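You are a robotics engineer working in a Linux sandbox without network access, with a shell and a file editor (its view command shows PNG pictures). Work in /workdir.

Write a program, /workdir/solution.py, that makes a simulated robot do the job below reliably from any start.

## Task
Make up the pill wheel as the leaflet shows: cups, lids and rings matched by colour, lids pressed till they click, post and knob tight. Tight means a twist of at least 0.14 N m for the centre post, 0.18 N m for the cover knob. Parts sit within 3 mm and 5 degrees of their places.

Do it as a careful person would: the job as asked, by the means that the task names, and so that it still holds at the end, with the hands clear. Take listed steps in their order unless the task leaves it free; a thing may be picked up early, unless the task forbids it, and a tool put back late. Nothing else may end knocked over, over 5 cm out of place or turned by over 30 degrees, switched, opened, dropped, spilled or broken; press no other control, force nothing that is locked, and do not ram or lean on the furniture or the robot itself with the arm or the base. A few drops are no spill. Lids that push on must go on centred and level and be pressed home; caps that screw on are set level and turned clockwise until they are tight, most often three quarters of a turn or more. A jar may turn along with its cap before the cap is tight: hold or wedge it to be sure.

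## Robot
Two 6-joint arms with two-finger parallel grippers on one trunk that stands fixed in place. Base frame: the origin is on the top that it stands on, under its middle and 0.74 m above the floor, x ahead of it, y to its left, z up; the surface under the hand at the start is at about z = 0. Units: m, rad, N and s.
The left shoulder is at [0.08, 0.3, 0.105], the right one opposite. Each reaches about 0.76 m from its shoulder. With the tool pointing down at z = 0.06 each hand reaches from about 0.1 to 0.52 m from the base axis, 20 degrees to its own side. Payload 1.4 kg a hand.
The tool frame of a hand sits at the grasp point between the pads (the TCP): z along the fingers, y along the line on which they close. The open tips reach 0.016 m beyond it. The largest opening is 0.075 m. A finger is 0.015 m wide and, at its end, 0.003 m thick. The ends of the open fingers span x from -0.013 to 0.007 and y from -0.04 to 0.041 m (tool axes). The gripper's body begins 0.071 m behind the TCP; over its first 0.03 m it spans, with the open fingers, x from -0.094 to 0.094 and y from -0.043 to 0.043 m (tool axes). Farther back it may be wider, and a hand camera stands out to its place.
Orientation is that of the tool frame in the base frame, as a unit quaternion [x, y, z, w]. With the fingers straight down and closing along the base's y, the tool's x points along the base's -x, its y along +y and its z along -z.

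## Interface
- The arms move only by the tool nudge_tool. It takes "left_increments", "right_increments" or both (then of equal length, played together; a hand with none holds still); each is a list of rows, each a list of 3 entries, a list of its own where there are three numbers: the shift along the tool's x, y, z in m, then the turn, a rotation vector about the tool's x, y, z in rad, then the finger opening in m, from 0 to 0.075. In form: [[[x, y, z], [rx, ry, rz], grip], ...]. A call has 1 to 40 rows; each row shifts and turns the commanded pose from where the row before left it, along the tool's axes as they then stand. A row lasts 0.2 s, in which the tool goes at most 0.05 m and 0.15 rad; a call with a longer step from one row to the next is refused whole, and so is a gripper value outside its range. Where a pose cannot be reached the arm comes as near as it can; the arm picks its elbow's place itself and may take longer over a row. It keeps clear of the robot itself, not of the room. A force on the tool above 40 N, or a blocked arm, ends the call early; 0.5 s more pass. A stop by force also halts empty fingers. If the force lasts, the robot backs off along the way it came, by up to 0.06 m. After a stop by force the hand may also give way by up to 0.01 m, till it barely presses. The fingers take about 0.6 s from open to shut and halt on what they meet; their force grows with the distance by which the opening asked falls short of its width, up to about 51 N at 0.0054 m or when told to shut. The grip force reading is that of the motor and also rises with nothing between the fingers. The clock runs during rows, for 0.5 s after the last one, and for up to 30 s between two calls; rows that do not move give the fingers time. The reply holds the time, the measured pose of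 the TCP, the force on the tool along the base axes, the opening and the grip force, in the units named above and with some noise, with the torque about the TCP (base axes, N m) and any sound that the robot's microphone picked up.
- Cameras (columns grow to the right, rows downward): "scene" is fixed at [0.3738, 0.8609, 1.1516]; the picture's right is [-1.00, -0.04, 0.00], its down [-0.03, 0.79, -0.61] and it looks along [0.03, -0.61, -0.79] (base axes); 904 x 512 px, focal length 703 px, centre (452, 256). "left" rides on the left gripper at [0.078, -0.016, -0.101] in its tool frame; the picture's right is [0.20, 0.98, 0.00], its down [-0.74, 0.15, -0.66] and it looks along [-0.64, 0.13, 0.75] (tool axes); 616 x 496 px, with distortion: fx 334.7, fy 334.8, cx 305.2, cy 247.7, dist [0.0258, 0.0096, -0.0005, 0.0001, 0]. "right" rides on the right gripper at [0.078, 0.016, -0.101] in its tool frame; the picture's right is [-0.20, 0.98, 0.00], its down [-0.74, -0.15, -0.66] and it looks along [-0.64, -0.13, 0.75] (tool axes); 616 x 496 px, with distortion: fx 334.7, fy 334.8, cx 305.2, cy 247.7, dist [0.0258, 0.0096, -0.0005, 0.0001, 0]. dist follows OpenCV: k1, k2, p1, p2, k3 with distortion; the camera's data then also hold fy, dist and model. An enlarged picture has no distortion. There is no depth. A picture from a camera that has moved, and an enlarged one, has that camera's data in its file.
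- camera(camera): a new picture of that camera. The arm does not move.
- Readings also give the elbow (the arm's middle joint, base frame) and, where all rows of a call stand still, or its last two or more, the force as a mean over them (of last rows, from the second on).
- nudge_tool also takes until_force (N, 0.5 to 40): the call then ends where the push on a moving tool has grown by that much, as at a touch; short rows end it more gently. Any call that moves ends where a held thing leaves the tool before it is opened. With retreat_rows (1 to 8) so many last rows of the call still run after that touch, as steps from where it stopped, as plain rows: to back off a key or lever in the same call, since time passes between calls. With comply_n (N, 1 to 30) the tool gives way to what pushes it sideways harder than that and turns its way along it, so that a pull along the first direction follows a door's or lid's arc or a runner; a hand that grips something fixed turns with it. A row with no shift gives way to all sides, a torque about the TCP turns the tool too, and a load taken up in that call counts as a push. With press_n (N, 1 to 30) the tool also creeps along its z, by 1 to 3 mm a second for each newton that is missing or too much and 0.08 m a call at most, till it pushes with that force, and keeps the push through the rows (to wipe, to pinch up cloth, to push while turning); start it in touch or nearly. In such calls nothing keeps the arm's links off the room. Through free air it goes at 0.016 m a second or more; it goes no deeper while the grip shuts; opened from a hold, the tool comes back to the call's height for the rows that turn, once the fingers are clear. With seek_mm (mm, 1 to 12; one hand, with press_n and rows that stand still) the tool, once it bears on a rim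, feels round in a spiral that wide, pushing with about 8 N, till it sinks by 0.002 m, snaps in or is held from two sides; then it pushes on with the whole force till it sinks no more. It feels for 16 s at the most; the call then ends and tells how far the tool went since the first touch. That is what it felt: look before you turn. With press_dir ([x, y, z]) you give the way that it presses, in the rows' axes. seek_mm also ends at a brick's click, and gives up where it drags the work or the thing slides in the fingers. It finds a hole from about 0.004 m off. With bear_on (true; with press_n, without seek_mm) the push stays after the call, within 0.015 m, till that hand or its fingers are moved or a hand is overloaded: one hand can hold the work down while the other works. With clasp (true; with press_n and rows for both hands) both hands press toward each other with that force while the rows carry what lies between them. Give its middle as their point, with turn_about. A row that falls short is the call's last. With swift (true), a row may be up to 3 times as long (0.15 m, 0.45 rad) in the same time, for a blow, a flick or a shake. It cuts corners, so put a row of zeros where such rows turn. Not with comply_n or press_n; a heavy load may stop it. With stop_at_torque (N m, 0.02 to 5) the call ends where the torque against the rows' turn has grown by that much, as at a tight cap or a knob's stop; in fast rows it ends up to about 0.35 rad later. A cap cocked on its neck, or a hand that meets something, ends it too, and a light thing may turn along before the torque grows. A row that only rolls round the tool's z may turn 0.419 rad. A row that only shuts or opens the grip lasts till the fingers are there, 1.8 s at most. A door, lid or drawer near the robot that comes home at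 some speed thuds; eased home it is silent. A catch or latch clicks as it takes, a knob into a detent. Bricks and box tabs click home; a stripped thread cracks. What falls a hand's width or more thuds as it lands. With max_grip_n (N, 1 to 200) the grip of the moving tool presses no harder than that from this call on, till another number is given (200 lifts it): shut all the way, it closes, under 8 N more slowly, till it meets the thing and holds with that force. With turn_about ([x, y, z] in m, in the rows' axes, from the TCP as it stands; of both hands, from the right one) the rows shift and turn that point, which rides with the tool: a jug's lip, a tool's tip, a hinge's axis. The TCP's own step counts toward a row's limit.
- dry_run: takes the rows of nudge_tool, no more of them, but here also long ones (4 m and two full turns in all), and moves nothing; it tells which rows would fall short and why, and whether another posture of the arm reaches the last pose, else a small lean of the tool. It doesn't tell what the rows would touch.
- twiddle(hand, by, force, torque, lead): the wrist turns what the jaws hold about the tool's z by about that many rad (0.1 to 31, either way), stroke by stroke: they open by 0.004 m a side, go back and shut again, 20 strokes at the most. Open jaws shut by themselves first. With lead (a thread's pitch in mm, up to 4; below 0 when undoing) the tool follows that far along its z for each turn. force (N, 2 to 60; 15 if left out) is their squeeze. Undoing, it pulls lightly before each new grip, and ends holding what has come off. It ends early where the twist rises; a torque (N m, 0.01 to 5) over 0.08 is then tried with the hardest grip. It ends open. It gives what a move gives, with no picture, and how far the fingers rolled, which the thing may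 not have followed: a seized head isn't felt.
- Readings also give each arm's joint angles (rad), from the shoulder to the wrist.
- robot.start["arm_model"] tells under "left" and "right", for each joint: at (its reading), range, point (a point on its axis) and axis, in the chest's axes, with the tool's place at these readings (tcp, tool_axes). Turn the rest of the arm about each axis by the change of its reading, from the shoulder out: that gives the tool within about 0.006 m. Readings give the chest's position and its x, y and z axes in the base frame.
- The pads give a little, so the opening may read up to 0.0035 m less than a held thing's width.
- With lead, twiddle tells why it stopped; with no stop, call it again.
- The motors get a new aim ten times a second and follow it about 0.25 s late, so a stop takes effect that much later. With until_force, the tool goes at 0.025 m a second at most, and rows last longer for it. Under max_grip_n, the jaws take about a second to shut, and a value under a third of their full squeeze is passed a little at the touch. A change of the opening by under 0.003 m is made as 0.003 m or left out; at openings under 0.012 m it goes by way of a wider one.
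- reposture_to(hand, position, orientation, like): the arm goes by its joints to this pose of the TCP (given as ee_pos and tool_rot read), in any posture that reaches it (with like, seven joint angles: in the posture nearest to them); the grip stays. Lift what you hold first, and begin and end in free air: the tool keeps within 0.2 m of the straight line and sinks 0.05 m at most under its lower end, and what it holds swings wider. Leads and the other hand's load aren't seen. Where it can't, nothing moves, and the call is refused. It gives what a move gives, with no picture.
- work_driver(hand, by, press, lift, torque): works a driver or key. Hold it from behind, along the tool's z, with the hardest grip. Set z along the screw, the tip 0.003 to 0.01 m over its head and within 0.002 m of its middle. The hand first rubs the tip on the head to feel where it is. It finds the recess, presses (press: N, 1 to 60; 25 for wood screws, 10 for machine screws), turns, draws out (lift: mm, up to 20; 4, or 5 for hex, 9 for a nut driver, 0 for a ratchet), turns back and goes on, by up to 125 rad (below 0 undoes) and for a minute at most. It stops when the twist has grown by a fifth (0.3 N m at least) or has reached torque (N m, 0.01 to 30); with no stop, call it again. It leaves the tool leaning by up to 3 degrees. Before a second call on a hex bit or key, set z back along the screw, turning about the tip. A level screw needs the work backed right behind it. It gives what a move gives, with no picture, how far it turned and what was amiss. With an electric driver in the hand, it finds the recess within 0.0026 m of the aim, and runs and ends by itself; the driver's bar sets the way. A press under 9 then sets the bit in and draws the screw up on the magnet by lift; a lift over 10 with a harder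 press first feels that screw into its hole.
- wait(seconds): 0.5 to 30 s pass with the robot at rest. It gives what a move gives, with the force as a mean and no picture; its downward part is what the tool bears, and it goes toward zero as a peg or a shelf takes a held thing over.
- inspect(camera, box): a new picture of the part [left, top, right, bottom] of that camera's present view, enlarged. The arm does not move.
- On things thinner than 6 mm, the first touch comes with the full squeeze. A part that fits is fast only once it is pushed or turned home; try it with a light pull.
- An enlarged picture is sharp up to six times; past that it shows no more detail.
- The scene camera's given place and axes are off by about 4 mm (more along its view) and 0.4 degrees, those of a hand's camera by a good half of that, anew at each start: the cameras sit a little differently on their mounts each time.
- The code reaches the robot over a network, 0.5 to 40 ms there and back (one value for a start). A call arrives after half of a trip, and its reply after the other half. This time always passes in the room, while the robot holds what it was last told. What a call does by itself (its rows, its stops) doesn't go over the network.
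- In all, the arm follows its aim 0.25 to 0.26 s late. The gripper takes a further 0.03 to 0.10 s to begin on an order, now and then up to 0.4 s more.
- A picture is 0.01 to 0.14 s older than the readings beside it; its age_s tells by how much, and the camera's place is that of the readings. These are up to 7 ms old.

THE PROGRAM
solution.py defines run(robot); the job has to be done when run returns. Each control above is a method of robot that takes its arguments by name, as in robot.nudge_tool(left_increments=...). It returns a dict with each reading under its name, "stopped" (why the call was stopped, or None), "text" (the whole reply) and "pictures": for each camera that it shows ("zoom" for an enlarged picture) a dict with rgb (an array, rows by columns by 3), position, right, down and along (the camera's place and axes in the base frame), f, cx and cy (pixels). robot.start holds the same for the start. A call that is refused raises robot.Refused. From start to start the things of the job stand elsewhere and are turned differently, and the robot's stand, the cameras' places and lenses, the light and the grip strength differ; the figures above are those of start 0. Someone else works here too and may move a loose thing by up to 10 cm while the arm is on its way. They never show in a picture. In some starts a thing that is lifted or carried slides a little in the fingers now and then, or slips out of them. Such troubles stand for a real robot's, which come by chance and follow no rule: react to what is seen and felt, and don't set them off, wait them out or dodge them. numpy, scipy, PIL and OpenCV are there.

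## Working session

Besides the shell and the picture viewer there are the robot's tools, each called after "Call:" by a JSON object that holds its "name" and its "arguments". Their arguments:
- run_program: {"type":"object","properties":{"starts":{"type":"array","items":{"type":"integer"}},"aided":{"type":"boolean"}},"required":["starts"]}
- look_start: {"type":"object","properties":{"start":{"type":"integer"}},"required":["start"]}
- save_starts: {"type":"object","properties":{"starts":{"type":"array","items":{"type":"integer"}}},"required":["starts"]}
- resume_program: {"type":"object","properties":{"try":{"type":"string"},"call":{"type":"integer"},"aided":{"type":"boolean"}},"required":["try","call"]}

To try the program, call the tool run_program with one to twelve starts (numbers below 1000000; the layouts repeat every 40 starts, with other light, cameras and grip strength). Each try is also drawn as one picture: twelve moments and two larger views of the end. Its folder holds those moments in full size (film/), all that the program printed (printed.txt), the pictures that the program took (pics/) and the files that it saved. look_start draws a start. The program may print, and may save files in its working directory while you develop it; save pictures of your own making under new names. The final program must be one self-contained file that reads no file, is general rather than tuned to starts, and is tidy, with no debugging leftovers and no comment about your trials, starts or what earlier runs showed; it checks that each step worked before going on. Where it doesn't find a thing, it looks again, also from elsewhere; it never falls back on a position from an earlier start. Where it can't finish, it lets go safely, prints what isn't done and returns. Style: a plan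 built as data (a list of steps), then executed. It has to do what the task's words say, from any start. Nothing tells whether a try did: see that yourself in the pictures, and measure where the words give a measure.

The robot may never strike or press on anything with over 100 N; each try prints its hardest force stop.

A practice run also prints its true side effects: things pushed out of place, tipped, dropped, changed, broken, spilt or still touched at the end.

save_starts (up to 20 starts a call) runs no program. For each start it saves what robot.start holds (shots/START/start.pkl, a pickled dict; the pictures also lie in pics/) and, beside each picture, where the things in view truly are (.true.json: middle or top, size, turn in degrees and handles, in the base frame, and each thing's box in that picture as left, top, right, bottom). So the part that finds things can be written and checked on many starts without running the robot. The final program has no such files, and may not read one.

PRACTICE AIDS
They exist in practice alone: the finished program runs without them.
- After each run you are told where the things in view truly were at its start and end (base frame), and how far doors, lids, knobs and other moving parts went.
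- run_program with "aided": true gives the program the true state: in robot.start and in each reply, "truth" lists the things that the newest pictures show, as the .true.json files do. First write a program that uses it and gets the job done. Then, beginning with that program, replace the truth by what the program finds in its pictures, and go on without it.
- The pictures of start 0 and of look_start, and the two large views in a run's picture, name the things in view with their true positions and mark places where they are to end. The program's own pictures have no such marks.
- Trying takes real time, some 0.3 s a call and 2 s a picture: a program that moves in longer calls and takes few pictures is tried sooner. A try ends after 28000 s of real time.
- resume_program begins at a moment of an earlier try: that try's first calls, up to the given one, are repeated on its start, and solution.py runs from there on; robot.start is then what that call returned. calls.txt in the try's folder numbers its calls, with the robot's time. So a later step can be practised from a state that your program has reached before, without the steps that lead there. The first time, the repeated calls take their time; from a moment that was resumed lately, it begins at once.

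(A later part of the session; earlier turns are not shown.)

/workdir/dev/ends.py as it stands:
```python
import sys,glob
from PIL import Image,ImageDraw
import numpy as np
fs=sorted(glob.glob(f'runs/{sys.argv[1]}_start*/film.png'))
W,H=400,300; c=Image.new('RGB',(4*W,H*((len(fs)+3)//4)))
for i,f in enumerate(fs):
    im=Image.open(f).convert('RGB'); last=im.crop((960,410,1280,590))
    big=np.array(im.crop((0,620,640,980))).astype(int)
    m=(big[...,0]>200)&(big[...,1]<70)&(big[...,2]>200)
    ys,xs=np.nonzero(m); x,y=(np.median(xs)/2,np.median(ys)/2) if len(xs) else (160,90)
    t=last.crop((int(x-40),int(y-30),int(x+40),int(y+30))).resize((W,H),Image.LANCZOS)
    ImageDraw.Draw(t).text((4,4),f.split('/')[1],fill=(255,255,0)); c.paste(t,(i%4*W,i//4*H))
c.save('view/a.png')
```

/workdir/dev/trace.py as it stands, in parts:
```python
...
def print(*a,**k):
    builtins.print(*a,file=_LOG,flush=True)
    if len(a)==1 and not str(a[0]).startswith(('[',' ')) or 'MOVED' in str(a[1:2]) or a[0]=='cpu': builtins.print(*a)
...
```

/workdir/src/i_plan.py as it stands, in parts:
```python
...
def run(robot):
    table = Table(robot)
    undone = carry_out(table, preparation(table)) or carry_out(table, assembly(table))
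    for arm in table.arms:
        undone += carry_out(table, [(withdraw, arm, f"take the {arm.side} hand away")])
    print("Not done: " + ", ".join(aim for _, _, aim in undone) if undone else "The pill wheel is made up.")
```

View /workdir/view/a.png

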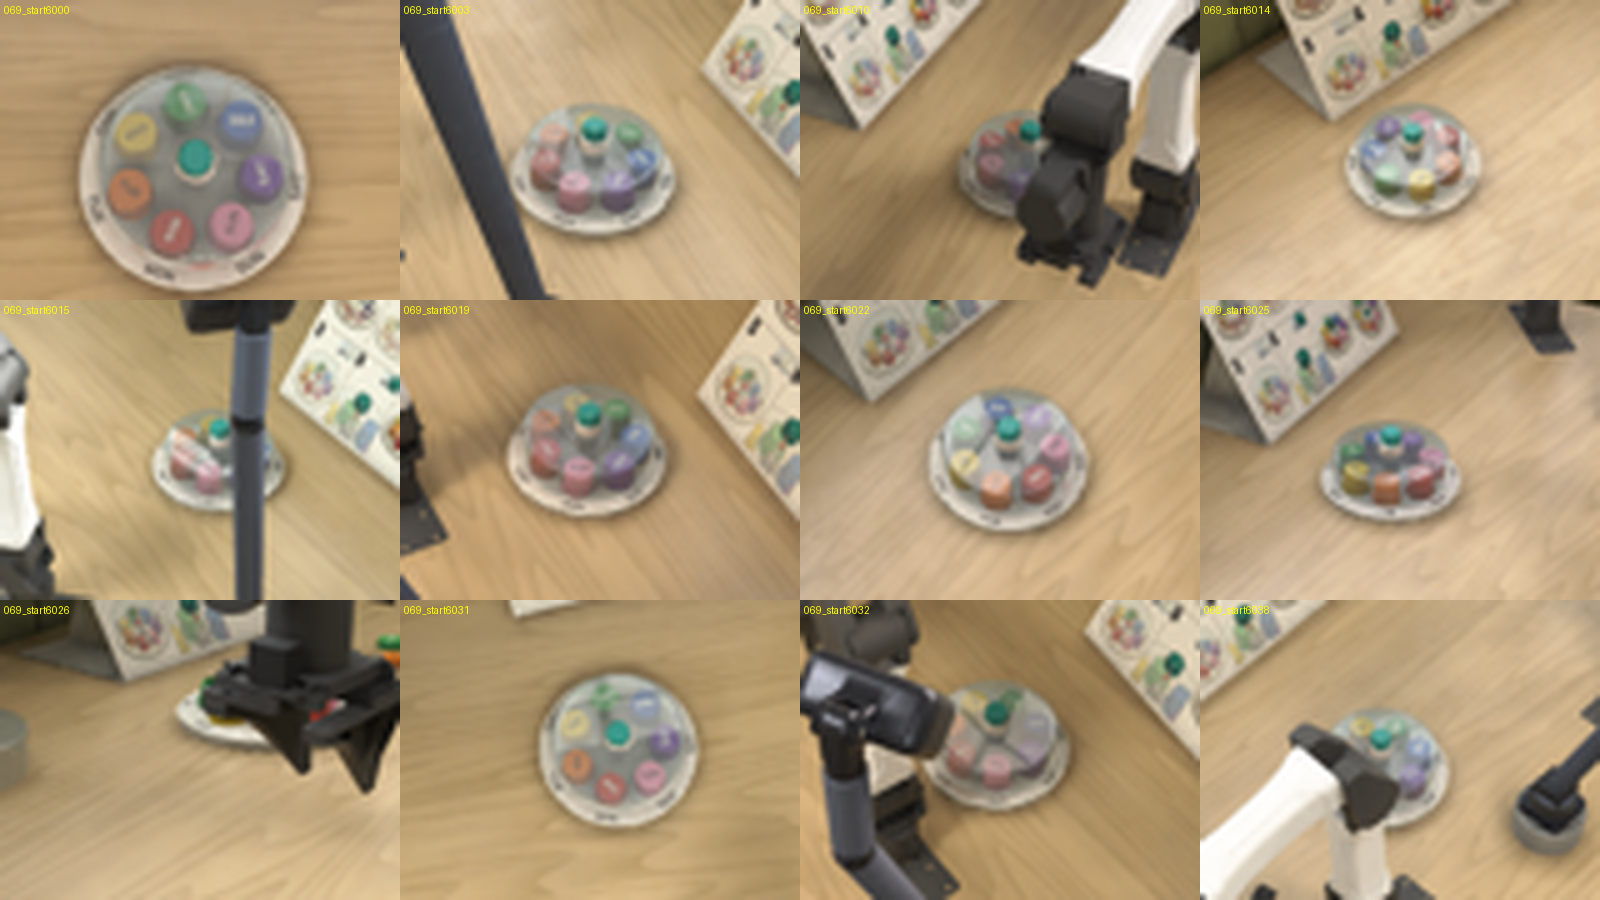

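Call:
{"name": "run_program", "arguments": {"starts": [6066,6041,6042,6044,6046,6048,6049,6051,6052,6057,6058,6060]}}

```text
start 6066: the program ran to its end; ended at 1575 s after 1308 calls; force stops 0; side effects: none; picture: runs/070_start6066/film.png
truly, at the start (base frame, m): pill wheel base middle [0.36, 0.15, 0.013], turned -90.0 degrees; red pill cup middle [0.499, 0.253, 0.014], turned 26.0 degrees; orange pill cup middle [0.372, 0.319, 0.014], turned -17.0 degrees; yellow pill cup middle [0.384, 0.518, 0.014], turned -154.0 degrees; green pill cup middle [0.36, 0.585, 0.014], turned 38.0 degrees; blue pill cup middle [0.286, 0.288, 0.014], turned 176.0 degrees; purple pill cup middle [0.381, 0.405, 0.014], turned -9.0 degrees; pink pill cup middle [0.141, 0.391, 0.014], turned -77.0 degrees; clear cover middle [0.556, 0.454, 0.029], turned -45.0 degrees; orange cup lid middle [0.339, -0.122, 0.006], turned -66.0 degrees; yellow cup lid middle [0.33, -0.037, 0.006], turned -11.0 degrees; green cup lid middle [0.375, -0.19, 0.006], turned 84.0 degrees; blue cup lid middle [0.323, -0.334, 0.006], turned 134.0 degrees; pink cup lid middle [0.412, -0.029, 0.006], turned -95.0 degrees; centre post middle [0.481, 0.034, 0.013], turned -107.0 degrees; cover knob middle [0.44, -0.116, 0.009], turned 178.0 degrees
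truly, at the end (base frame, m): pill wheel base middle [0.273, 0.131, 0.013], turned -87.0 degrees; red pill cup middle [0.215, 0.127, 0.028], turned -51.0 degrees; orange pill cup middle [0.234, 0.174, 0.028], turned -55.0 degrees; yellow pill cup middle [0.283, 0.188, 0.028], turned 147.0 degrees; green pill cup middle [0.324, 0.159, 0.028], turned -21.0 degrees; blue pill cup middle [0.327, 0.109, 0.028], turned 148.0 degrees; purple pill cup middle [0.29, 0.075, 0.028], turned -67.0 degrees; pink pill cup middle [0.24, 0.084, 0.028], turned -134.0 degrees; clear cover middle [0.272, 0.131, 0.045], turned -102.0 degrees; red cup lid middle [0.215, 0.127, 0.042], turned -150.0 degrees; orange cup lid middle [0.234, 0.174, 0.042], turned -143.0 degrees; yellow cup lid middle [0.283, 0.188, 0.042], turned 9.0 degrees; green cup lid middle [0.324, 0.159, 0.042], turned 155.0 degrees; blue cup lid middle [0.327, 0.109, 0.042], turned -144.0 degrees; purple cup lid middle [0.29, 0.075, 0.042], turned -90.0 degrees; pink cup lid middle [0.24, 0.084, 0.042], turned -173.0 degrees
calibrate the left arm: the landmarks do not agree
put the pink cup in its ring: the hand does not get down to the pink cup
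The pill wheel is made up.

start 6041: the program ran to its end; ended at 1405 s after 1159 calls; force stops 0; side effects: none; picture: runs/070_start6041/film.png
truly, at the start (base frame, m): pill wheel base middle [0.36, 0.15, 0.013], turned -90.0 degrees; red pill cup middle [0.504, 0.255, 0.014], turned -19.0 degrees; orange pill cup middle [0.254, 0.386, 0.014], turned -8.0 degrees; yellow pill cup middle [0.346, 0.51, 0.014], turned 25.0 degrees; green pill cup middle [0.349, 0.374, 0.014], turned -80.0 degrees; blue pill cup middle [0.206, 0.167, 0.014], turned -97.0 degrees; purple pill cup middle [0.434, 0.406, 0.014], turned 11.0 degrees; pink pill cup middle [0.402, 0.487, 0.014], turned -2.0 degrees; clear cover middle [0.593, 0.437, 0.029], turned 53.0 degrees; red cup lid middle [0.256, -0.129, 0.006], turned 22.0 degrees; orange cup lid middle [0.445, -0.178, 0.006], turned -46.0 degrees; yellow cup lid middle [0.131, 0.087, 0.006], turned 7.0 degrees; green cup lid middle [0.446, -0.266, 0.006], turned 8.0 degrees; blue cup lid middle [0.188, -0.148, 0.006], turned 98.0 degrees; purple cup lid middle [0.259, -0.024, 0.006], turned 69.0 degrees; pink cup lid middle [0.32, -0.041, 0.006], turned -75.0 degrees
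truly, at the end (base frame, m): pill wheel base middle [0.361, 0.15, 0.013], turned -94.0 degrees; red pill cup middle [0.304, 0.154, 0.028], turned -98.0 degrees; orange pill cup middle [0.329, 0.198, 0.028], turned -80.0 degrees; yellow pill cup middle [0.379, 0.205, 0.028], turned 6.0 degrees; green pill cup middle [0.416, 0.172, 0.028], turned -110.0 degrees; blue pill cup middle [0.412, 0.121, 0.028], turned -87.0 degrees; purple pill cup middle [0.37, 0.093, 0.028], turned -39.0 degrees; pink pill cup middle [0.322, 0.107, 0.028], turned -71.0 degrees; clear cover middle [0.361, 0.149, 0.045], turned 4.0 degrees; red cup lid middle [0.304, 0.154, 0.042], turned 82.0 degrees; orange cup lid middle [0.329, 0.198, 0.042], turned 65.0 degrees; yellow cup lid middle [0.379, 0.205, 0.042], turned 58.0 degrees; green cup lid middle [0.416, 0.172, 0.042], turned 57.0 degrees; blue cup lid middle [0.412, 0.121, 0.042], turned -171.0 degrees; purple cup lid middle [0.37, 0.093, 0.042], turned 79.0 degrees; pink cup lid middle [0.322, 0.107, 0.042], turned -63.0 degrees
The pill wheel is made up.

start 6042: the program ran to its end; ended at 1634 s after 1391 calls; force stops 0; side effects: none; picture: runs/070_start6042/film.png
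truly, at the start (base frame, m): pill wheel base middle [0.396, 0.17, 0.013], turned -135.0 degrees; red pill cup middle [0.548, 0.262, 0.014], turned 138.0 degrees; orange pill cup middle [0.449, 0.399, 0.014], turned 161.0 degrees; yellow pill cup middle [0.603, 0.428, 0.014], turned -114.0 degrees; green pill cup middle [0.689, 0.404, 0.014], turned 59.0 degrees; blue pill cup middle [0.382, 0.356, 0.014], turned -18.0 degrees; purple pill cup middle [0.623, 0.355, 0.014], turned -15.0 degrees; pink pill cup middle [0.544, 0.345, 0.014], turned 161.0 degrees; clear cover middle [0.714, 0.23, 0.029], turned -37.0 degrees; red cup lid middle [0.25, -0.099, 0.006], turned 116.0 degrees; orange cup lid middle [0.174, -0.063, 0.006], turned 177.0 degrees; yellow cup lid middle [0.236, 0.244, 0.006], turned -146.0 degrees; green cup lid middle [0.201, -0.218, 0.006], turned 58.0 degrees; blue cup lid middle [0.108, 0.027, 0.006], turned 26.0 degrees; purple cup lid middle [0.245, -0.011, 0.006], turned -26.0 degrees; pink cup lid middle [0.328, 0.037, 0.006], turned -6.0 degrees
truly, at the end (base frame, m): pill wheel base middle [0.399, 0.176, 0.013], turned -140.0 degrees; red pill cup middle [0.362, 0.22, 0.028], turned 65.0 degrees; orange pill cup middle [0.41, 0.232, 0.028], turned 137.0 degrees; yellow pill cup middle [0.45, 0.202, 0.028], turned -150.0 degrees; green pill cup middle [0.451, 0.151, 0.028], turned 24.0 degrees; blue pill cup middle [0.413, 0.119, 0.028], turned -52.0 degrees; purple pill cup middle [0.364, 0.129, 0.028], turned -46.0 degrees; pink pill cup middle [0.341, 0.174, 0.028], turned 67.0 degrees; clear cover middle [0.398, 0.175, 0.045], turned -98.0 degrees; red cup lid middle [0.362, 0.22, 0.042], turned -158.0 degrees; orange cup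 lid middle [0.41, 0.232, 0.042], turned -116.0 degrees; yellow cup lid middle [0.45, 0.202, 0.042], turned -150.0 degrees; green cup lid middle [0.451, 0.151, 0.042], turned 164.0 degrees; blue cup lid middle [0.413, 0.119, 0.042], turned 52.0 degrees; purple cup lid middle [0.364, 0.129, 0.042], turned 1.0 degrees; pink cup lid middle [0.341, 0.174, 0.042], turned -39.0 degrees
set the post on: the left arm stopped in row 21 (left hand): the held thing left the tool; the commanded pose is now the measured one
put the red cup in its ring: the red cup has slid in the fingers
put the purple cup in its ring: the purple cup has slid in the fingers
The pill wheel is made up.

start 6044: the program ran to its end; ended at 1532 s after 1214 calls; force stops 0; side effects: none; picture: runs/070_start6044/film.png
truly, at the start (base frame, m): pill wheel base middle [0.377, 0.1, 0.013], turned -132.0 degrees; red pill cup middle [0.513, 0.178, 0.014], turned 15.0 degrees; orange pill cup middle [0.551, 0.295, 0.014], turned -42.0 degrees; yellow pill cup middle [0.593, 0.354, 0.014], turned -65.0 degrees; green pill cup middle [0.605, 0.481, 0.014], turned -67.0 degrees; blue pill cup middle [0.443, 0.279, 0.014], turned 54.0 degrees; purple pill cup middle [0.635, 0.211, 0.014], turned 103.0 degrees; pink pill cup middle [0.514, 0.418, 0.014], turned 55.0 degrees; clear cover middle [0.754, 0.102, 0.029], turned -133.0 degrees; red cup lid middle [0.236, -0.061, 0.006], turned -114.0 degrees; orange cup lid middle [0.263, -0.166, 0.006], turned -94.0 degrees; yellow cup lid middle [0.269, -0.002, 0.006], turned -130.0 degrees; green cup lid middle [0.191, -0.14, 0.006], turned 158.0 degrees; blue cup lid middle [0.107, 0.024, 0.006], turned -5.0 degrees; purple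 cup lid middle [0.186, 0.153, 0.006], turned -28.0 degrees; pink cup lid middle [0.328, -0.049, 0.006], turned 140.0 degrees
truly, at the end (base frame, m): pill wheel base middle [0.381, 0.1, 0.013], turned -138.0 degrees; red pill cup middle [0.342, 0.143, 0.028], turned -117.0 degrees; orange pill cup middle [0.39, 0.157, 0.028], turned -66.0 degrees; yellow pill cup middle [0.431, 0.129, 0.028], turned -70.0 degrees; green pill cup middle [0.435, 0.078, 0.028], turned -157.0 degrees; blue pill cup middle [0.397, 0.044, 0.028], turned -29.0 degrees; purple pill cup middle [0.348, 0.052, 0.028], turned 111.0 degrees; pink pill cup middle [0.323, 0.096, 0.028], turned 72.0 degrees; clear cover middle [0.38, 0.1, 0.045], turned -26.0 degrees; red cup lid middle [0.342, 0.143, 0.042], turned -89.0 degrees; orange cup lid middle [0.39, 0.157, 0.042], turned -37.0 degrees; yellow cup lid middle [0.431, 0.129, 0.042], turned -53.0 degrees; green cup lid middle [0.435, 0.078, 0.042], turned -143.0 degrees; blue cup lid middle [0.397, 0.044, 0.042], turned -59.0 degrees; purple cup lid middle [0.348, 0.052, 0.042], turned -21.0 degrees; pink cup lid middle [0.323, 0.096, 0.042], turned 158.0 degrees
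The pill wheel is made up.

start 6046: the program ran to its end; ended at 1733 s after 1340 calls; force stops 0; side effects: none; picture: runs/070_start6046/film.png
truly, at the start (base frame, m): pill wheel base middle [0.24, 0.098, 0.013], turned -3.0 degrees; red pill cup middle [0.454, 0.167, 0.014], turned 80.0 degrees; yellow pill cup middle [0.407, 0.426, 0.014], turned 109.0 degrees; green pill cup middle [0.222, 0.478, 0.014], turned -8.0 degrees; blue pill cup middle [0.273, 0.275, 0.014], turned -12.0 degrees; purple pill cup middle [0.324, 0.353, 0.014], turned -11.0 degrees; pink pill cup middle [0.162, 0.401, 0.014], turned -48.0 degrees; clear cover middle [0.605, 0.34, 0.029], turned -168.0 degrees; red cup lid middle [0.28, -0.13, 0.006], turned -102.0 degrees; orange cup lid middle [0.447, -0.068, 0.006], turned -92.0 degrees; yellow cup lid middle [0.275, -0.042, 0.006], turned -91.0 degrees; green cup lid middle [0.335, -0.292, 0.006], turned 123.0 degrees; blue cup lid middle [0.32, -0.207, 0.006], turned -9.0 degrees; purple cup lid middle [0.109, -0.086, 0.006], turned -105.0 degrees; pink cup lid middle [0.383, -0.06, 0.006], turned -58.0 degrees; centre post middle [0.477, -0.014, 0.013], turned 8.0 degrees
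truly, at the end (base frame, m): pill wheel base middle [0.242, 0.096, 0.013], turned -6.0 degrees; red pill cup middle [0.237, 0.038, 0.028], turned 41.0 degrees; orange pill cup middle [0.194, 0.064, 0.028], turned 119.0 degrees; yellow pill cup middle [0.188, 0.114, 0.028], turned -1.0 degrees; green pill cup middle [0.223, 0.15, 0.028], turned -138.0 degrees; blue pill cup middle [0.274, 0.145, 0.028], turned -42.0 degrees; purple pill cup middle [0.301, 0.103, 0.028], turned -58.0 degrees; pink pill cup middle [0.284, 0.055, 0.028], turned -169.0 degrees; clear cover middle [0.241, 0.096, 0.045], turned -167.0 degrees; red cup lid middle [0.237, 0.038, 0.042], turned -22.0 degrees; orange cup lid middle [0.194, 0.064, 0.042], turned -53.0 degrees; yellow cup lid middle [0.188, 0.114, 0.042], turned -121.0 degrees; green cup lid middle [0.223, 0.15, 0.042], turned -166.0 degrees; blue cup lid middle [0.274, 0.145, 0.042], turned 64.0 degrees; purple cup lid middle [0.301, 0.103, 0.042], turned -56.0 degrees; pink cup lid middle [0.284, 0.055, 0.042], turned 32.0 degrees
The pill wheel is made up.

start 6048: the program ran to its end; ended at 1561 s after 1225 calls; force stops 0; side effects: none; picture: runs/070_start6048/film.png
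truly, at the start (base frame, m): pill wheel base middle [0.359, 0.118, 0.013], turned 85.0 degrees; red pill cup middle [0.506, 0.223, 0.014], turned 122.0 degrees; orange pill cup middle [0.16, 0.328, 0.014], turned -132.0 degrees; yellow pill cup middle [0.428, 0.545, 0.014], turned -155.0 degrees; green pill cup middle [0.262, 0.576, 0.014], turned -118.0 degrees; blue pill cup middle [0.409, 0.278, 0.014], turned -27.0 degrees; purple pill cup middle [0.464, 0.357, 0.014], turned -40.0 degrees; pink pill cup middle [0.288, 0.481, 0.014], turned 93.0 degrees; clear cover middle [0.608, 0.406, 0.029], turned -95.0 degrees; red cup lid middle [0.366, -0.177, 0.006], turned -124.0 degrees; orange cup lid middle [0.421, -0.105, 0.006], turned -22.0 degrees; yellow cup lid middle [0.185, -0.025, 0.006], turned -13.0 degrees; green cup lid middle [0.452, -0.216, 0.006], turned 111.0 degrees; blue cup lid middle [0.18, -0.232, 0.006], turned 71.0 degrees; purple cup lid middle [0.271, -0.078, 0.006], turned -91.0 degrees; pink cup lid middle [0.346, -0.03, 0.006], turned 112.0 degrees
truly, at the end (base frame, m): pill wheel base middle [0.358, 0.118, 0.013], turned 84.0 degrees; red pill cup middle [0.416, 0.112, 0.028], turned 162.0 degrees; orange pill cup middle [0.39, 0.069, 0.028], turned 139.0 degrees; green pill cup middle [0.304, 0.098, 0.028], turned 133.0 degrees; blue pill cup middle [0.31, 0.149, 0.028], turned -46.0 degrees; purple pill cup middle [0.352, 0.175, 0.028], turned -59.0 degrees; pink pill cup middle [0.399, 0.159, 0.028], turned 33.0 degrees; clear cover middle [0.358, 0.118, 0.045], turned -172.0 degrees; red cup lid middle [0.416, 0.112, 0.042], turned -72.0 degrees; orange cup lid middle [0.39, 0.069, 0.042], turned 19.0 degrees; yellow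 cup lid middle [0.339, 0.063, 0.042], turned 18.0 degrees; green cup lid middle [0.304, 0.098, 0.042], turned 152.0 degrees; blue cup lid middle [0.31, 0.149, 0.042], turned 102.0 degrees; purple cup lid middle [0.352, 0.175, 0.042], turned -40.0 degrees; pink cup lid middle [0.399, 0.159, 0.042], turned 144.0 degrees; centre post middle [0.358, 0.118, 0.048], turned 101.0 degrees
The pill wheel is made up.

start 6049: the program ran to its end; ended at 1529 s after 1226 calls; force stops 0; side effects: none; picture: runs/070_start6049/film.png
truly, at the start (base frame, m): pill wheel base middle [0.334, 0.341, 0.013], turned 2.0 degrees; red pill cup middle [0.375, 0.5, 0.014], turned 2.0 degrees; orange pill cup middle [0.181, 0.54, 0.014], turned -109.0 degrees; yellow pill cup middle [0.499, 0.715, 0.014], turned -114.0 degrees; green pill cup middle [0.351, 0.672, 0.014], turned 169.0 degrees; blue pill cup middle [0.316, 0.533, 0.014], turned 93.0 degrees; purple pill cup middle [0.385, 0.597, 0.014], turned -2.0 degrees; pink pill cup middle [0.193, 0.667, 0.014], turned -9.0 degrees; clear cover middle [0.579, 0.541, 0.029], turned -124.0 degrees; red cup lid middle [0.204, 0.144, 0.006], turned 68.0 degrees; orange cup lid middle [0.357, 0.099, 0.006], turned 120.0 degrees; yellow cup lid middle [0.162, 0.256, 0.006], turned -68.0 degrees; green cup lid middle [0.386, 0.005, 0.006], turned -84.0 degrees; blue cup lid middle [0.108, -0.016, 0.006], turned 19.0 degrees; purple cup lid middle [0.289, 0.203, 0.006], turned -88.0 degrees; pink cup lid middle [0.376, 0.162, 0.006], turned -91.0 degrees
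truly, at the end (base frame, m): pill wheel base middle [0.339, 0.34, 0.013], turned -3.0 degrees; red pill cup middle [0.337, 0.282, 0.028], turned -30.0 degrees; orange pill cup middle [0.293, 0.306, 0.028], turned -148.0 degrees; yellow pill cup middle [0.284, 0.355, 0.028], turned -105.0 degrees; green pill cup middle [0.317, 0.393, 0.028], turned 49.0 degrees; blue pill cup middle [0.367, 0.391, 0.028], turned 64.0 degrees; purple pill cup middle [0.397, 0.35, 0.028], turned -42.0 degrees; clear cover middle [0.338, 0.34, 0.045], turned 169.0 degrees; red cup lid middle [0.337, 0.282, 0.042], turned 109.0 degrees; orange cup lid middle [0.293, 0.306, 0.042], turned 112.0 degrees; yellow cup lid middle [0.284, 0.355, 0.042], turned 33.0 degrees; green cup lid middle [0.317, 0.393, 0.042], turned -24.0 degrees; blue cup lid middle [0.367, 0.391, 0.042], turned 11.0 degrees; purple cup lid middle [0.397, 0.35, 0.042], turned -47.0 degrees; pink cup lid middle [0.383, 0.301, 0.042], turned -30.0 degrees; centre post middle [0.339, 0.34, 0.048], turned 176.0 degrees
set the post on: the post is not where it was
The pill wheel is made up.

start 6051: the program ran to its end; ended at 1575 s after 1273 calls; force stops 0; side effects: none; picture: runs/070_start6051/film.png
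truly, at the start (base frame, m): pill wheel base middle [0.292, 0.151, 0.013], turned 43.0 degrees; red pill cup middle [0.535, 0.094, 0.014], turned -97.0 degrees; orange pill cup middle [0.385, 0.266, 0.014], turned -79.0 degrees; yellow pill cup middle [0.642, 0.335, 0.014], turned -94.0 degrees; green pill cup middle [0.562, 0.401, 0.014], turned -44.0 degrees; purple pill cup middle [0.599, 0.229, 0.014], turned -8.0 degrees; pink pill cup middle [0.517, 0.291, 0.014], turned -37.0 degrees; clear cover middle [0.728, 0.076, 0.029], turned -124.0 degrees; red cup lid middle [0.191, -0.049, 0.006], turned 31.0 degrees; orange cup lid middle [0.183, -0.145, 0.006], turned -110.0 degrees; green cup lid middle [0.171, -0.23, 0.006], turned 140.0 degrees; blue cup lid middle [-0.004, -0.156, 0.006], turned -38.0 degrees; pink cup lid middle [0.242, -0.097, 0.006], turned 95.0 degrees; centre post middle [0.375, -0.123, 0.013], turned 179.0 degrees; cover knob middle [0.258, -0.163, 0.009], turned 43.0 degrees; leaflet middle [0.465, -0.262, 0.133], turned -134.0 degrees
truly, at the end (base frame, m): pill wheel base middle [0.293, 0.151, 0.013], turned 45.0 degrees; red pill cup middle [0.334, 0.11, 0.028], turned -116.0 degrees; yellow pill cup middle [0.244, 0.119, 0.028], turned -146.0 degrees; green pill cup middle [0.238, 0.17, 0.028], turned -86.0 degrees; blue pill cup middle [0.274, 0.205, 0.028], turned -120.0 degrees; purple pill cup middle [0.324, 0.2, 0.028], turned -28.0 degrees; pink pill cup middle [0.351, 0.158, 0.028], turned -16.0 degrees; clear cover middle [0.293, 0.15, 0.045], turned -109.0 degrees; red cup lid middle [0.334, 0.11, 0.042], turned 61.0 degrees; orange cup lid middle [0.287, 0.093, 0.042], turned -140.0 degrees; yellow cup lid middle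 [0.244, 0.119, 0.042], turned 46.0 degrees; green cup lid middle [0.238, 0.17, 0.042], turned -170.0 degrees; blue cup lid middle [0.274, 0.205, 0.042], turned -69.0 degrees; purple cup lid middle [0.324, 0.2, 0.042], turned 103.0 degrees; pink cup lid middle [0.351, 0.158, 0.042], turned 139.0 degrees; centre post middle [0.293, 0.151, 0.048], turned -44.0 degrees
set the blue lid on: the hand does not get down to the blue lid
The pill wheel is made up.

start 6052: the program ran to its end; ended at 1620 s after 1300 calls; force stops 0; side effects: none; picture: runs/070_start6052/film.png
truly, at the start (base frame, m): pill wheel base middle [0.356, 0.08, 0.013], turned -90.0 degrees; red pill cup middle [0.474, 0.237, 0.014], turned -16.0 degrees; orange pill cup middle [0.183, 0.195, 0.014], turned -79.0 degrees; yellow pill cup middle [0.442, 0.426, 0.014], turned 31.0 degrees; green pill cup middle [0.236, 0.464, 0.014], turned 111.0 degrees; blue pill cup middle [0.331, 0.276, 0.014], turned 40.0 degrees; purple pill cup middle [0.427, 0.297, 0.014], turned 11.0 degrees; pink pill cup middle [0.325, 0.402, 0.014], turned 64.0 degrees; clear cover middle [0.601, 0.308, 0.029], turned 91.0 degrees; red cup lid middle [0.195, -0.22, 0.006], turned 97.0 degrees; orange cup lid middle [0.338, -0.242, 0.006], turned 168.0 degrees; yellow cup lid middle [0.257, -0.082, 0.006], turned 149.0 degrees; green cup lid middle [0.533, -0.251, 0.006], turned -171.0 degrees; blue cup lid middle [0.246, -0.278, 0.006], turned 0.0 degrees; purple cup lid middle [0.368, -0.081, 0.006], turned 160.0 degrees; pink cup lid middle [0.299, -0.185, 0.006], turned -89.0 degrees
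truly, at the end (base frame, m): pill wheel base middle [0.359, 0.083, 0.013], turned -95.0 degrees; red pill cup middle [0.302, 0.088, 0.028], turned -87.0 degrees; orange pill cup middle [0.328, 0.131, 0.028], turned -120.0 degrees; yellow pill cup middle [0.378, 0.138, 0.028], turned -20.0 degrees; green pill cup middle [0.414, 0.103, 0.028], turned 30.0 degrees; blue pill cup middle [0.409, 0.053, 0.028], turned 11.0 degrees; purple pill cup middle [0.367, 0.025, 0.028], turned -29.0 degrees; pink pill cup middle [0.32, 0.042, 0.028], turned -6.0 degrees; clear cover middle [0.358, 0.083, 0.045], turned 176.0 degrees; red cup lid middle [0.302, 0.088, 0.042], turned -145.0 degrees; orange cup lid middle [0.328, 0.131, 0.042], turned -65.0 degrees; yellow cup lid middle [0.378, 0.138, 0.042], turned 178.0 degrees; green cup lid middle [0.414, 0.103, 0.042], turned -153.0 degrees; blue cup lid middle [0.409, 0.053, 0.042], turned 107.0 degrees; purple cup lid middle [0.367, 0.025, 0.042], turned -101.0 degrees; pink cup lid middle [0.32, 0.042, 0.042], turned -50.0 degrees
The pill wheel is made up.

start 6057: the program ran to its end; ended at 1453 s after 1202 calls; force stops 0; side effects: none; picture: runs/070_start6057/film.png
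truly, at the start (base frame, m): pill wheel base middle [0.299, 0.16, 0.013], turned -131.0 degrees; red pill cup middle [0.524, 0.077, 0.014], turned 113.0 degrees; orange pill cup middle [0.523, 0.299, 0.014], turned 157.0 degrees; yellow pill cup middle [0.645, 0.344, 0.014], turned 37.0 degrees; green pill cup middle [0.735, 0.333, 0.014], turned 137.0 degrees; blue pill cup middle [0.394, 0.273, 0.014], turned 152.0 degrees; purple pill cup middle [0.611, 0.23, 0.014], turned 69.0 degrees; pink pill cup middle [0.575, 0.171, 0.014], turned -81.0 degrees; clear cover middle [0.74, 0.109, 0.029], turned -7.0 degrees; red cup lid middle [0.173, -0.019, 0.006], turned 129.0 degrees; orange cup lid middle [0.304, -0.07, 0.006], turned -160.0 degrees; yellow cup lid middle [0.209, 0.028, 0.006], turned -45.0 degrees; green cup lid middle [0.24, -0.139, 0.006], turned -34.0 degrees; blue cup lid middle [0.06, 0.066, 0.006], turned 33.0 degrees; purple cup lid middle [0.1, -0.002, 0.006], turned 56.0 degrees; pink cup lid middle [0.259, -0.026, 0.006], turned 62.0 degrees
truly, at the end (base frame, m): pill wheel base middle [0.299, 0.162, 0.013], turned -132.0 degrees; red pill cup middle [0.256, 0.201, 0.028], turned 172.0 degrees; orange pill cup middle [0.303, 0.219, 0.028], turned -160.0 degrees; yellow pill cup middle [0.346, 0.194, 0.028], turned 18.0 degrees; green pill cup middle [0.354, 0.144, 0.028], turned 107.0 degrees; blue pill cup middle [0.321, 0.108, 0.028], turned 120.0 degrees; purple pill cup middle [0.271, 0.111, 0.028], turned 39.0 degrees; pink pill cup middle [0.242, 0.152, 0.028], turned -142.0 degrees; clear cover middle [0.298, 0.161, 0.045], turned -44.0 degrees; red cup lid middle [0.256, 0.201, 0.042], turned 167.0 degrees; orange cup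 lid middle [0.303, 0.219, 0.042], turned -120.0 degrees; yellow cup lid middle [0.346, 0.194, 0.042], turned 46.0 degrees; green cup lid middle [0.354, 0.144, 0.042], turned -64.0 degrees; blue cup lid middle [0.321, 0.108, 0.042], turned 153.0 degrees; purple cup lid middle [0.271, 0.111, 0.042], turned 78.0 degrees; pink cup lid middle [0.242, 0.152, 0.042], turned 52.0 degrees
The pill wheel is made up.

start 6058: the program ran to its end; ended at 1476 s after 1219 calls; force stops 0; side effects: none; picture: runs/070_start6058/film.png
truly, at the start (base frame, m): pill wheel base middle [0.295, 0.143, 0.013], turned -178.0 degrees; red pill cup middle [0.421, 0.314, 0.014], turned 12.0 degrees; orange pill cup middle [0.265, 0.431, 0.014], turned 85.0 degrees; yellow pill cup middle [0.462, 0.51, 0.014], turned 29.0 degrees; green pill cup middle [0.156, 0.5, 0.014], turned -129.0 degrees; blue pill cup middle [0.213, 0.294, 0.014], turned 144.0 degrees; purple pill cup middle [0.307, 0.335, 0.014], turned -66.0 degrees; pink pill cup middle [0.334, 0.457, 0.014], turned 29.0 degrees; clear cover middle [0.616, 0.334, 0.029], turned 85.0 degrees; red cup lid middle [0.268, -0.146, 0.006], turned 1.0 degrees; orange cup lid middle [0.371, -0.168, 0.006], turned -116.0 degrees; yellow cup lid middle [0.242, 0.001, 0.006], turned 162.0 degrees; green cup lid middle [0.484, -0.249, 0.006], turned 117.0 degrees; blue cup lid middle [0.174, -0.251, 0.006], turned 42.0 degrees; purple cup lid middle [0.313, -0.039, 0.006], turned 75.0 degrees; pink cup lid middle [0.393, -0.001, 0.006], turned -79.0 degrees
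truly, at the end (base frame, m): pill wheel base middle [0.297, 0.14, 0.013], turned -178.0 degrees; red pill cup middle [0.294, 0.197, 0.028], turned -4.0 degrees; orange pill cup middle [0.34, 0.177, 0.028], turned 21.0 degrees; yellow pill cup middle [0.354, 0.128, 0.028], turned -28.0 degrees; green pill cup middle [0.324, 0.088, 0.028], turned 115.0 degrees; blue pill cup middle [0.274, 0.086, 0.028], turned 59.0 degrees; purple pill cup middle [0.241, 0.124, 0.028], turned -133.0 degrees; pink pill cup middle [0.25, 0.173, 0.028], turned -27.0 degrees; clear cover middle [0.297, 0.139, 0.045], turned 48.0 degrees; red cup lid middle [0.294, 0.197, 0.042], turned 40.0 degrees; orange cup lid middle [0.34, 0.177, 0.042], turned -72.0 degrees; yellow cup lid middle [0.354, 0.128, 0.042], turned -165.0 degrees; green cup lid middle [0.324, 0.088, 0.042], turned 170.0 degrees; blue cup lid middle [0.274, 0.086, 0.042], turned 54.0 degrees; purple cup lid middle [0.241, 0.124, 0.042], turned 77.0 degrees; pink cup lid middle [0.25, 0.173, 0.042], turned -55.0 degrees
set the red lid on: the left arm stopped in row 16 (left hand): the held thing left the tool; the commanded pose is now the measured one
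set the blue lid on: the hand does not get down to the blue lid
The pill wheel is made up.

start 6060: the program ran to its end; ended at 1706 s after 1302 calls; force stops 0; side effects: none; picture: runs/070_start6060/film.png
truly, at the start (base frame, m): pill wheel base middle [0.293, 0.149, 0.013], turned 129.0 degrees; red pill cup middle [0.524, 0.158, 0.014], turned 167.0 degrees; orange pill cup middle [0.451, 0.377, 0.014], turned -17.0 degrees; yellow pill cup middle [0.548, 0.352, 0.014], turned -57.0 degrees; green pill cup middle [0.637, 0.369, 0.014], turned -73.0 degrees; blue pill cup middle [0.403, 0.276, 0.014], turned -2.0 degrees; purple pill cup middle [0.616, 0.253, 0.014], turned 122.0 degrees; pink pill cup middle [0.526, 0.259, 0.014], turned 150.0 degrees; clear cover middle [0.72, 0.133, 0.029], turned -123.0 degrees; red cup lid middle [0.128, -0.116, 0.006], turned 152.0 degrees; orange cup lid middle [0.194, -0.16, 0.006], turned 76.0 degrees; yellow cup lid middle [0.23, -0.008, 0.006], turned 73.0 degrees; green cup lid middle [0.156, -0.221, 0.006], turned -106.0 degrees; blue cup lid middle [-0.037, -0.132, 0.006], turned -33.0 degrees; purple cup lid middle [0.14, 0.078, 0.006], turned 166.0 degrees; pink cup lid middle [0.388, -0.119, 0.006], turned -157.0 degrees
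truly, at the end (base frame, m): pill wheel base middle [0.294, 0.148, 0.013], turned 125.0 degrees; red pill cup middle [0.341, 0.181, 0.028], turned -44.0 degrees; orange pill cup middle [0.349, 0.132, 0.028], turned -58.0 degrees; yellow pill cup middle [0.316, 0.094, 0.028], turned 0.0 degrees; green pill cup middle [0.266, 0.097, 0.028], turned -110.0 degrees; blue pill cup middle [0.237, 0.138, 0.028], turned -63.0 degrees; purple pill cup middle [0.251, 0.186, 0.028], turned 161.0 degrees; pink pill cup middle [0.298, 0.206, 0.028], turned -151.0 degrees; clear cover middle [0.293, 0.147, 0.045], turned -91.0 degrees; red cup lid middle [0.341, 0.181, 0.042], turned -159.0 degrees; orange cup lid middle [0.349, 0.132, 0.042], turned 35.0 degrees; yellow cup lid middle [0.316, 0.094, 0.042], turned 77.0 degrees; green cup lid middle [0.266, 0.097, 0.042], turned -7.0 degrees; blue cup lid middle [0.237, 0.138, 0.042], turned -114.0 degrees; purple cup lid middle [0.251, 0.186, 0.042], turned -156.0 degrees; pink cup lid middle [0.298, 0.206, 0.042], turned -108.0 degrees
set the yellow lid on: the yellow lid is not where it was
The pill wheel is made up.
```

```bash
cd /workdir && cat > dev/knobs.py <<'E'
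import sys,glob,subprocess
from PIL import Image,ImageDraw
subprocess.run(['python','dev/ends.py',sys.argv[1]]); e=Image.open('view/a.png'); 
rs=sorted(glob.glob(f'runs/{sys.argv[1]}_start*')); c=Image.new('RGB',(1560,195*((len(rs)+2)//3)))
for i,r in enumerate(rs):
    z=sorted(glob.glob(r+'/pics/*zoom.png'),key=lambda f:int(f.split('/')[-1].split('_')[0]))[-1]
    c.paste(e.crop((i%4*400,i//4*300,i%4*400+400,i//4*300+300)).resize((260,195)),(i%3*520,i//3*195))
    t=Image.open(z).convert('RGB').resize((250,195),Image.LANCZOS); ImageDraw.Draw(t).text((4,4),r[-4:],fill=(255,0,0)); c.paste(t,(i%3*520+260,i//3*195))
c.save('view/a.png')
E
python dev/knobs.py 070
```

```text
(no output)
```

View /workdir/view/a.png

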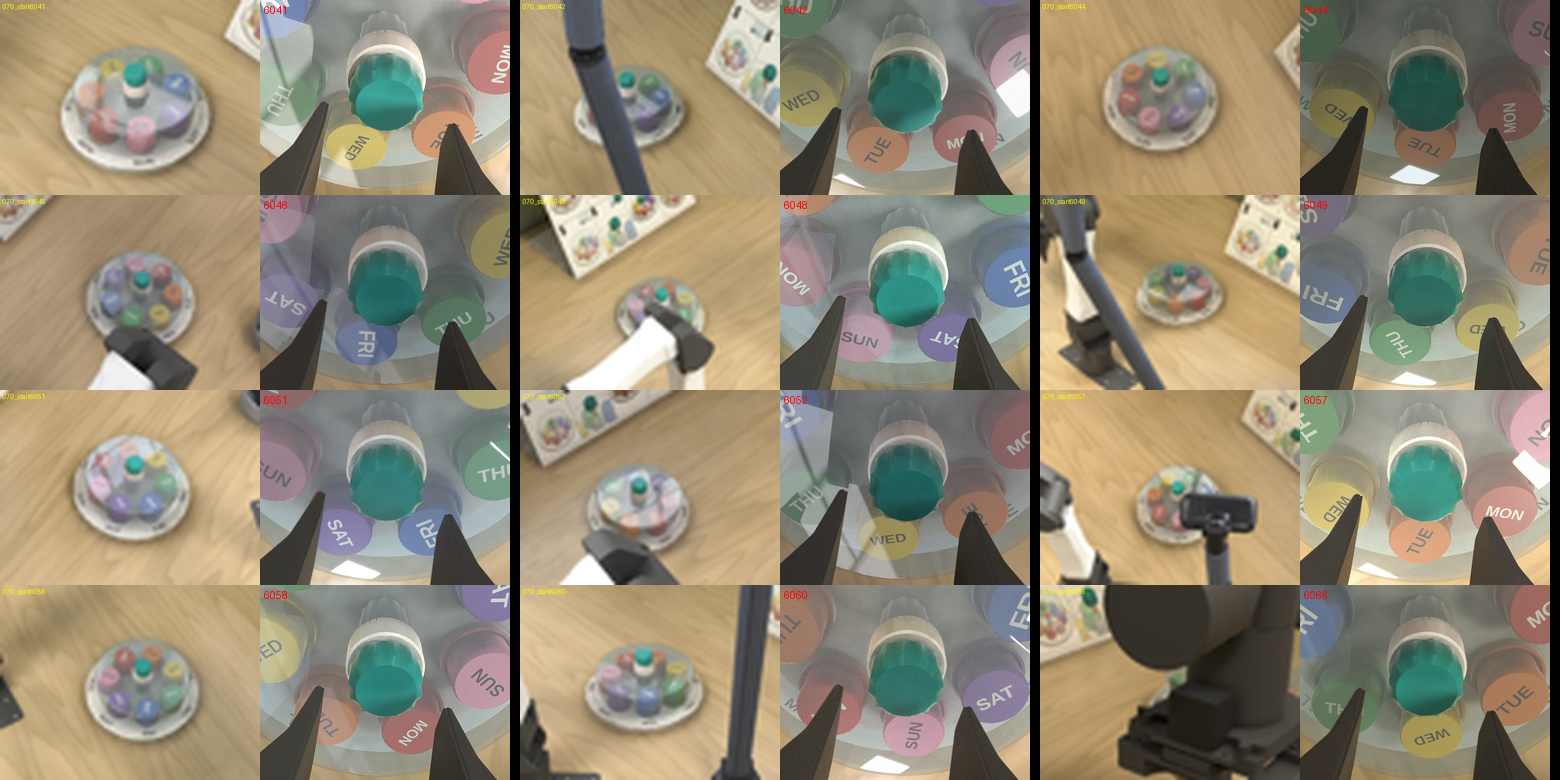

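```bash
cd /workdir && python - <<'E'
import ast,re,collections
s=open('solution.py').read(); t=ast.parse(s)
words=collections.Counter(re.findall(r'[A-Za-z_]\w*',s))
names=set()
for n in ast.walk(t):
    if isinstance(n,(ast.FunctionDef,ast.ClassDef)): names.add(n.name)
    if isinstance(n,ast.Name) and isinstance(n.ctx,ast.Store): names.add(n.id)
    if isinstance(n,ast.Attribute) and isinstance(n.ctx,ast.Store): names.add(n.attr)
    if isinstance(n,ast.alias): names.add(n.asname or n.name)
print('used once:',[n for n in names if words[n]<2])
for f in ast.walk(t):
    if isinstance(f,ast.FunctionDef):
        st={n.id for n in ast.walk(f) if isinstance(n,ast.Name) and isinstance(n.ctx,ast.Store)}|{a.arg for a in f.args.args}
        ld={n.id for n in ast.walk(f) if isinstance(n,ast.Name) and isinstance(n.ctx,ast.Load)}
        if st-ld-{'_','self'}: print(f.name,st-ld-{'_','self'})
print('longest',max(map(len,s.split('\n'))))
E
grep -nE "open\(|print\(|truth|pickle|sleep|import " solution.py; grep -niE "#.*(start|trial|run |tried|earlier|todo|debug)" solution.py; sed -n 1,8p solution.py
```

```text
used once: ['run', '__str__', '__matmul__']
longest 143
7:import itertools
8:from dataclasses import dataclass
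9:from functools import cached_property, lru_cache
11:import cv2
12:import numpy as np
13:from scipy.optimize import least_squares
14:from scipy.spatial import ConvexHull
15:from scipy.spatial.transform import Rotation
1921:                print(f"{aim}: {trouble}")
1953:    print("Not done: " + ", ".join(aim for _, _, aim in undone) if undone else "The pill wheel is made up.")
"""Makes up the pill wheel: post, cups, lids, cover and knob, in the leaflet's order.

The left hand assembles with its fingers upright. Things beyond that reach are
first fetched to a free spot, by the right hand or by the leaning left hand.
Every grasp and every fit is lined up and checked with the hand's own camera.
"""
import itertools
from dataclasses import dataclass
```

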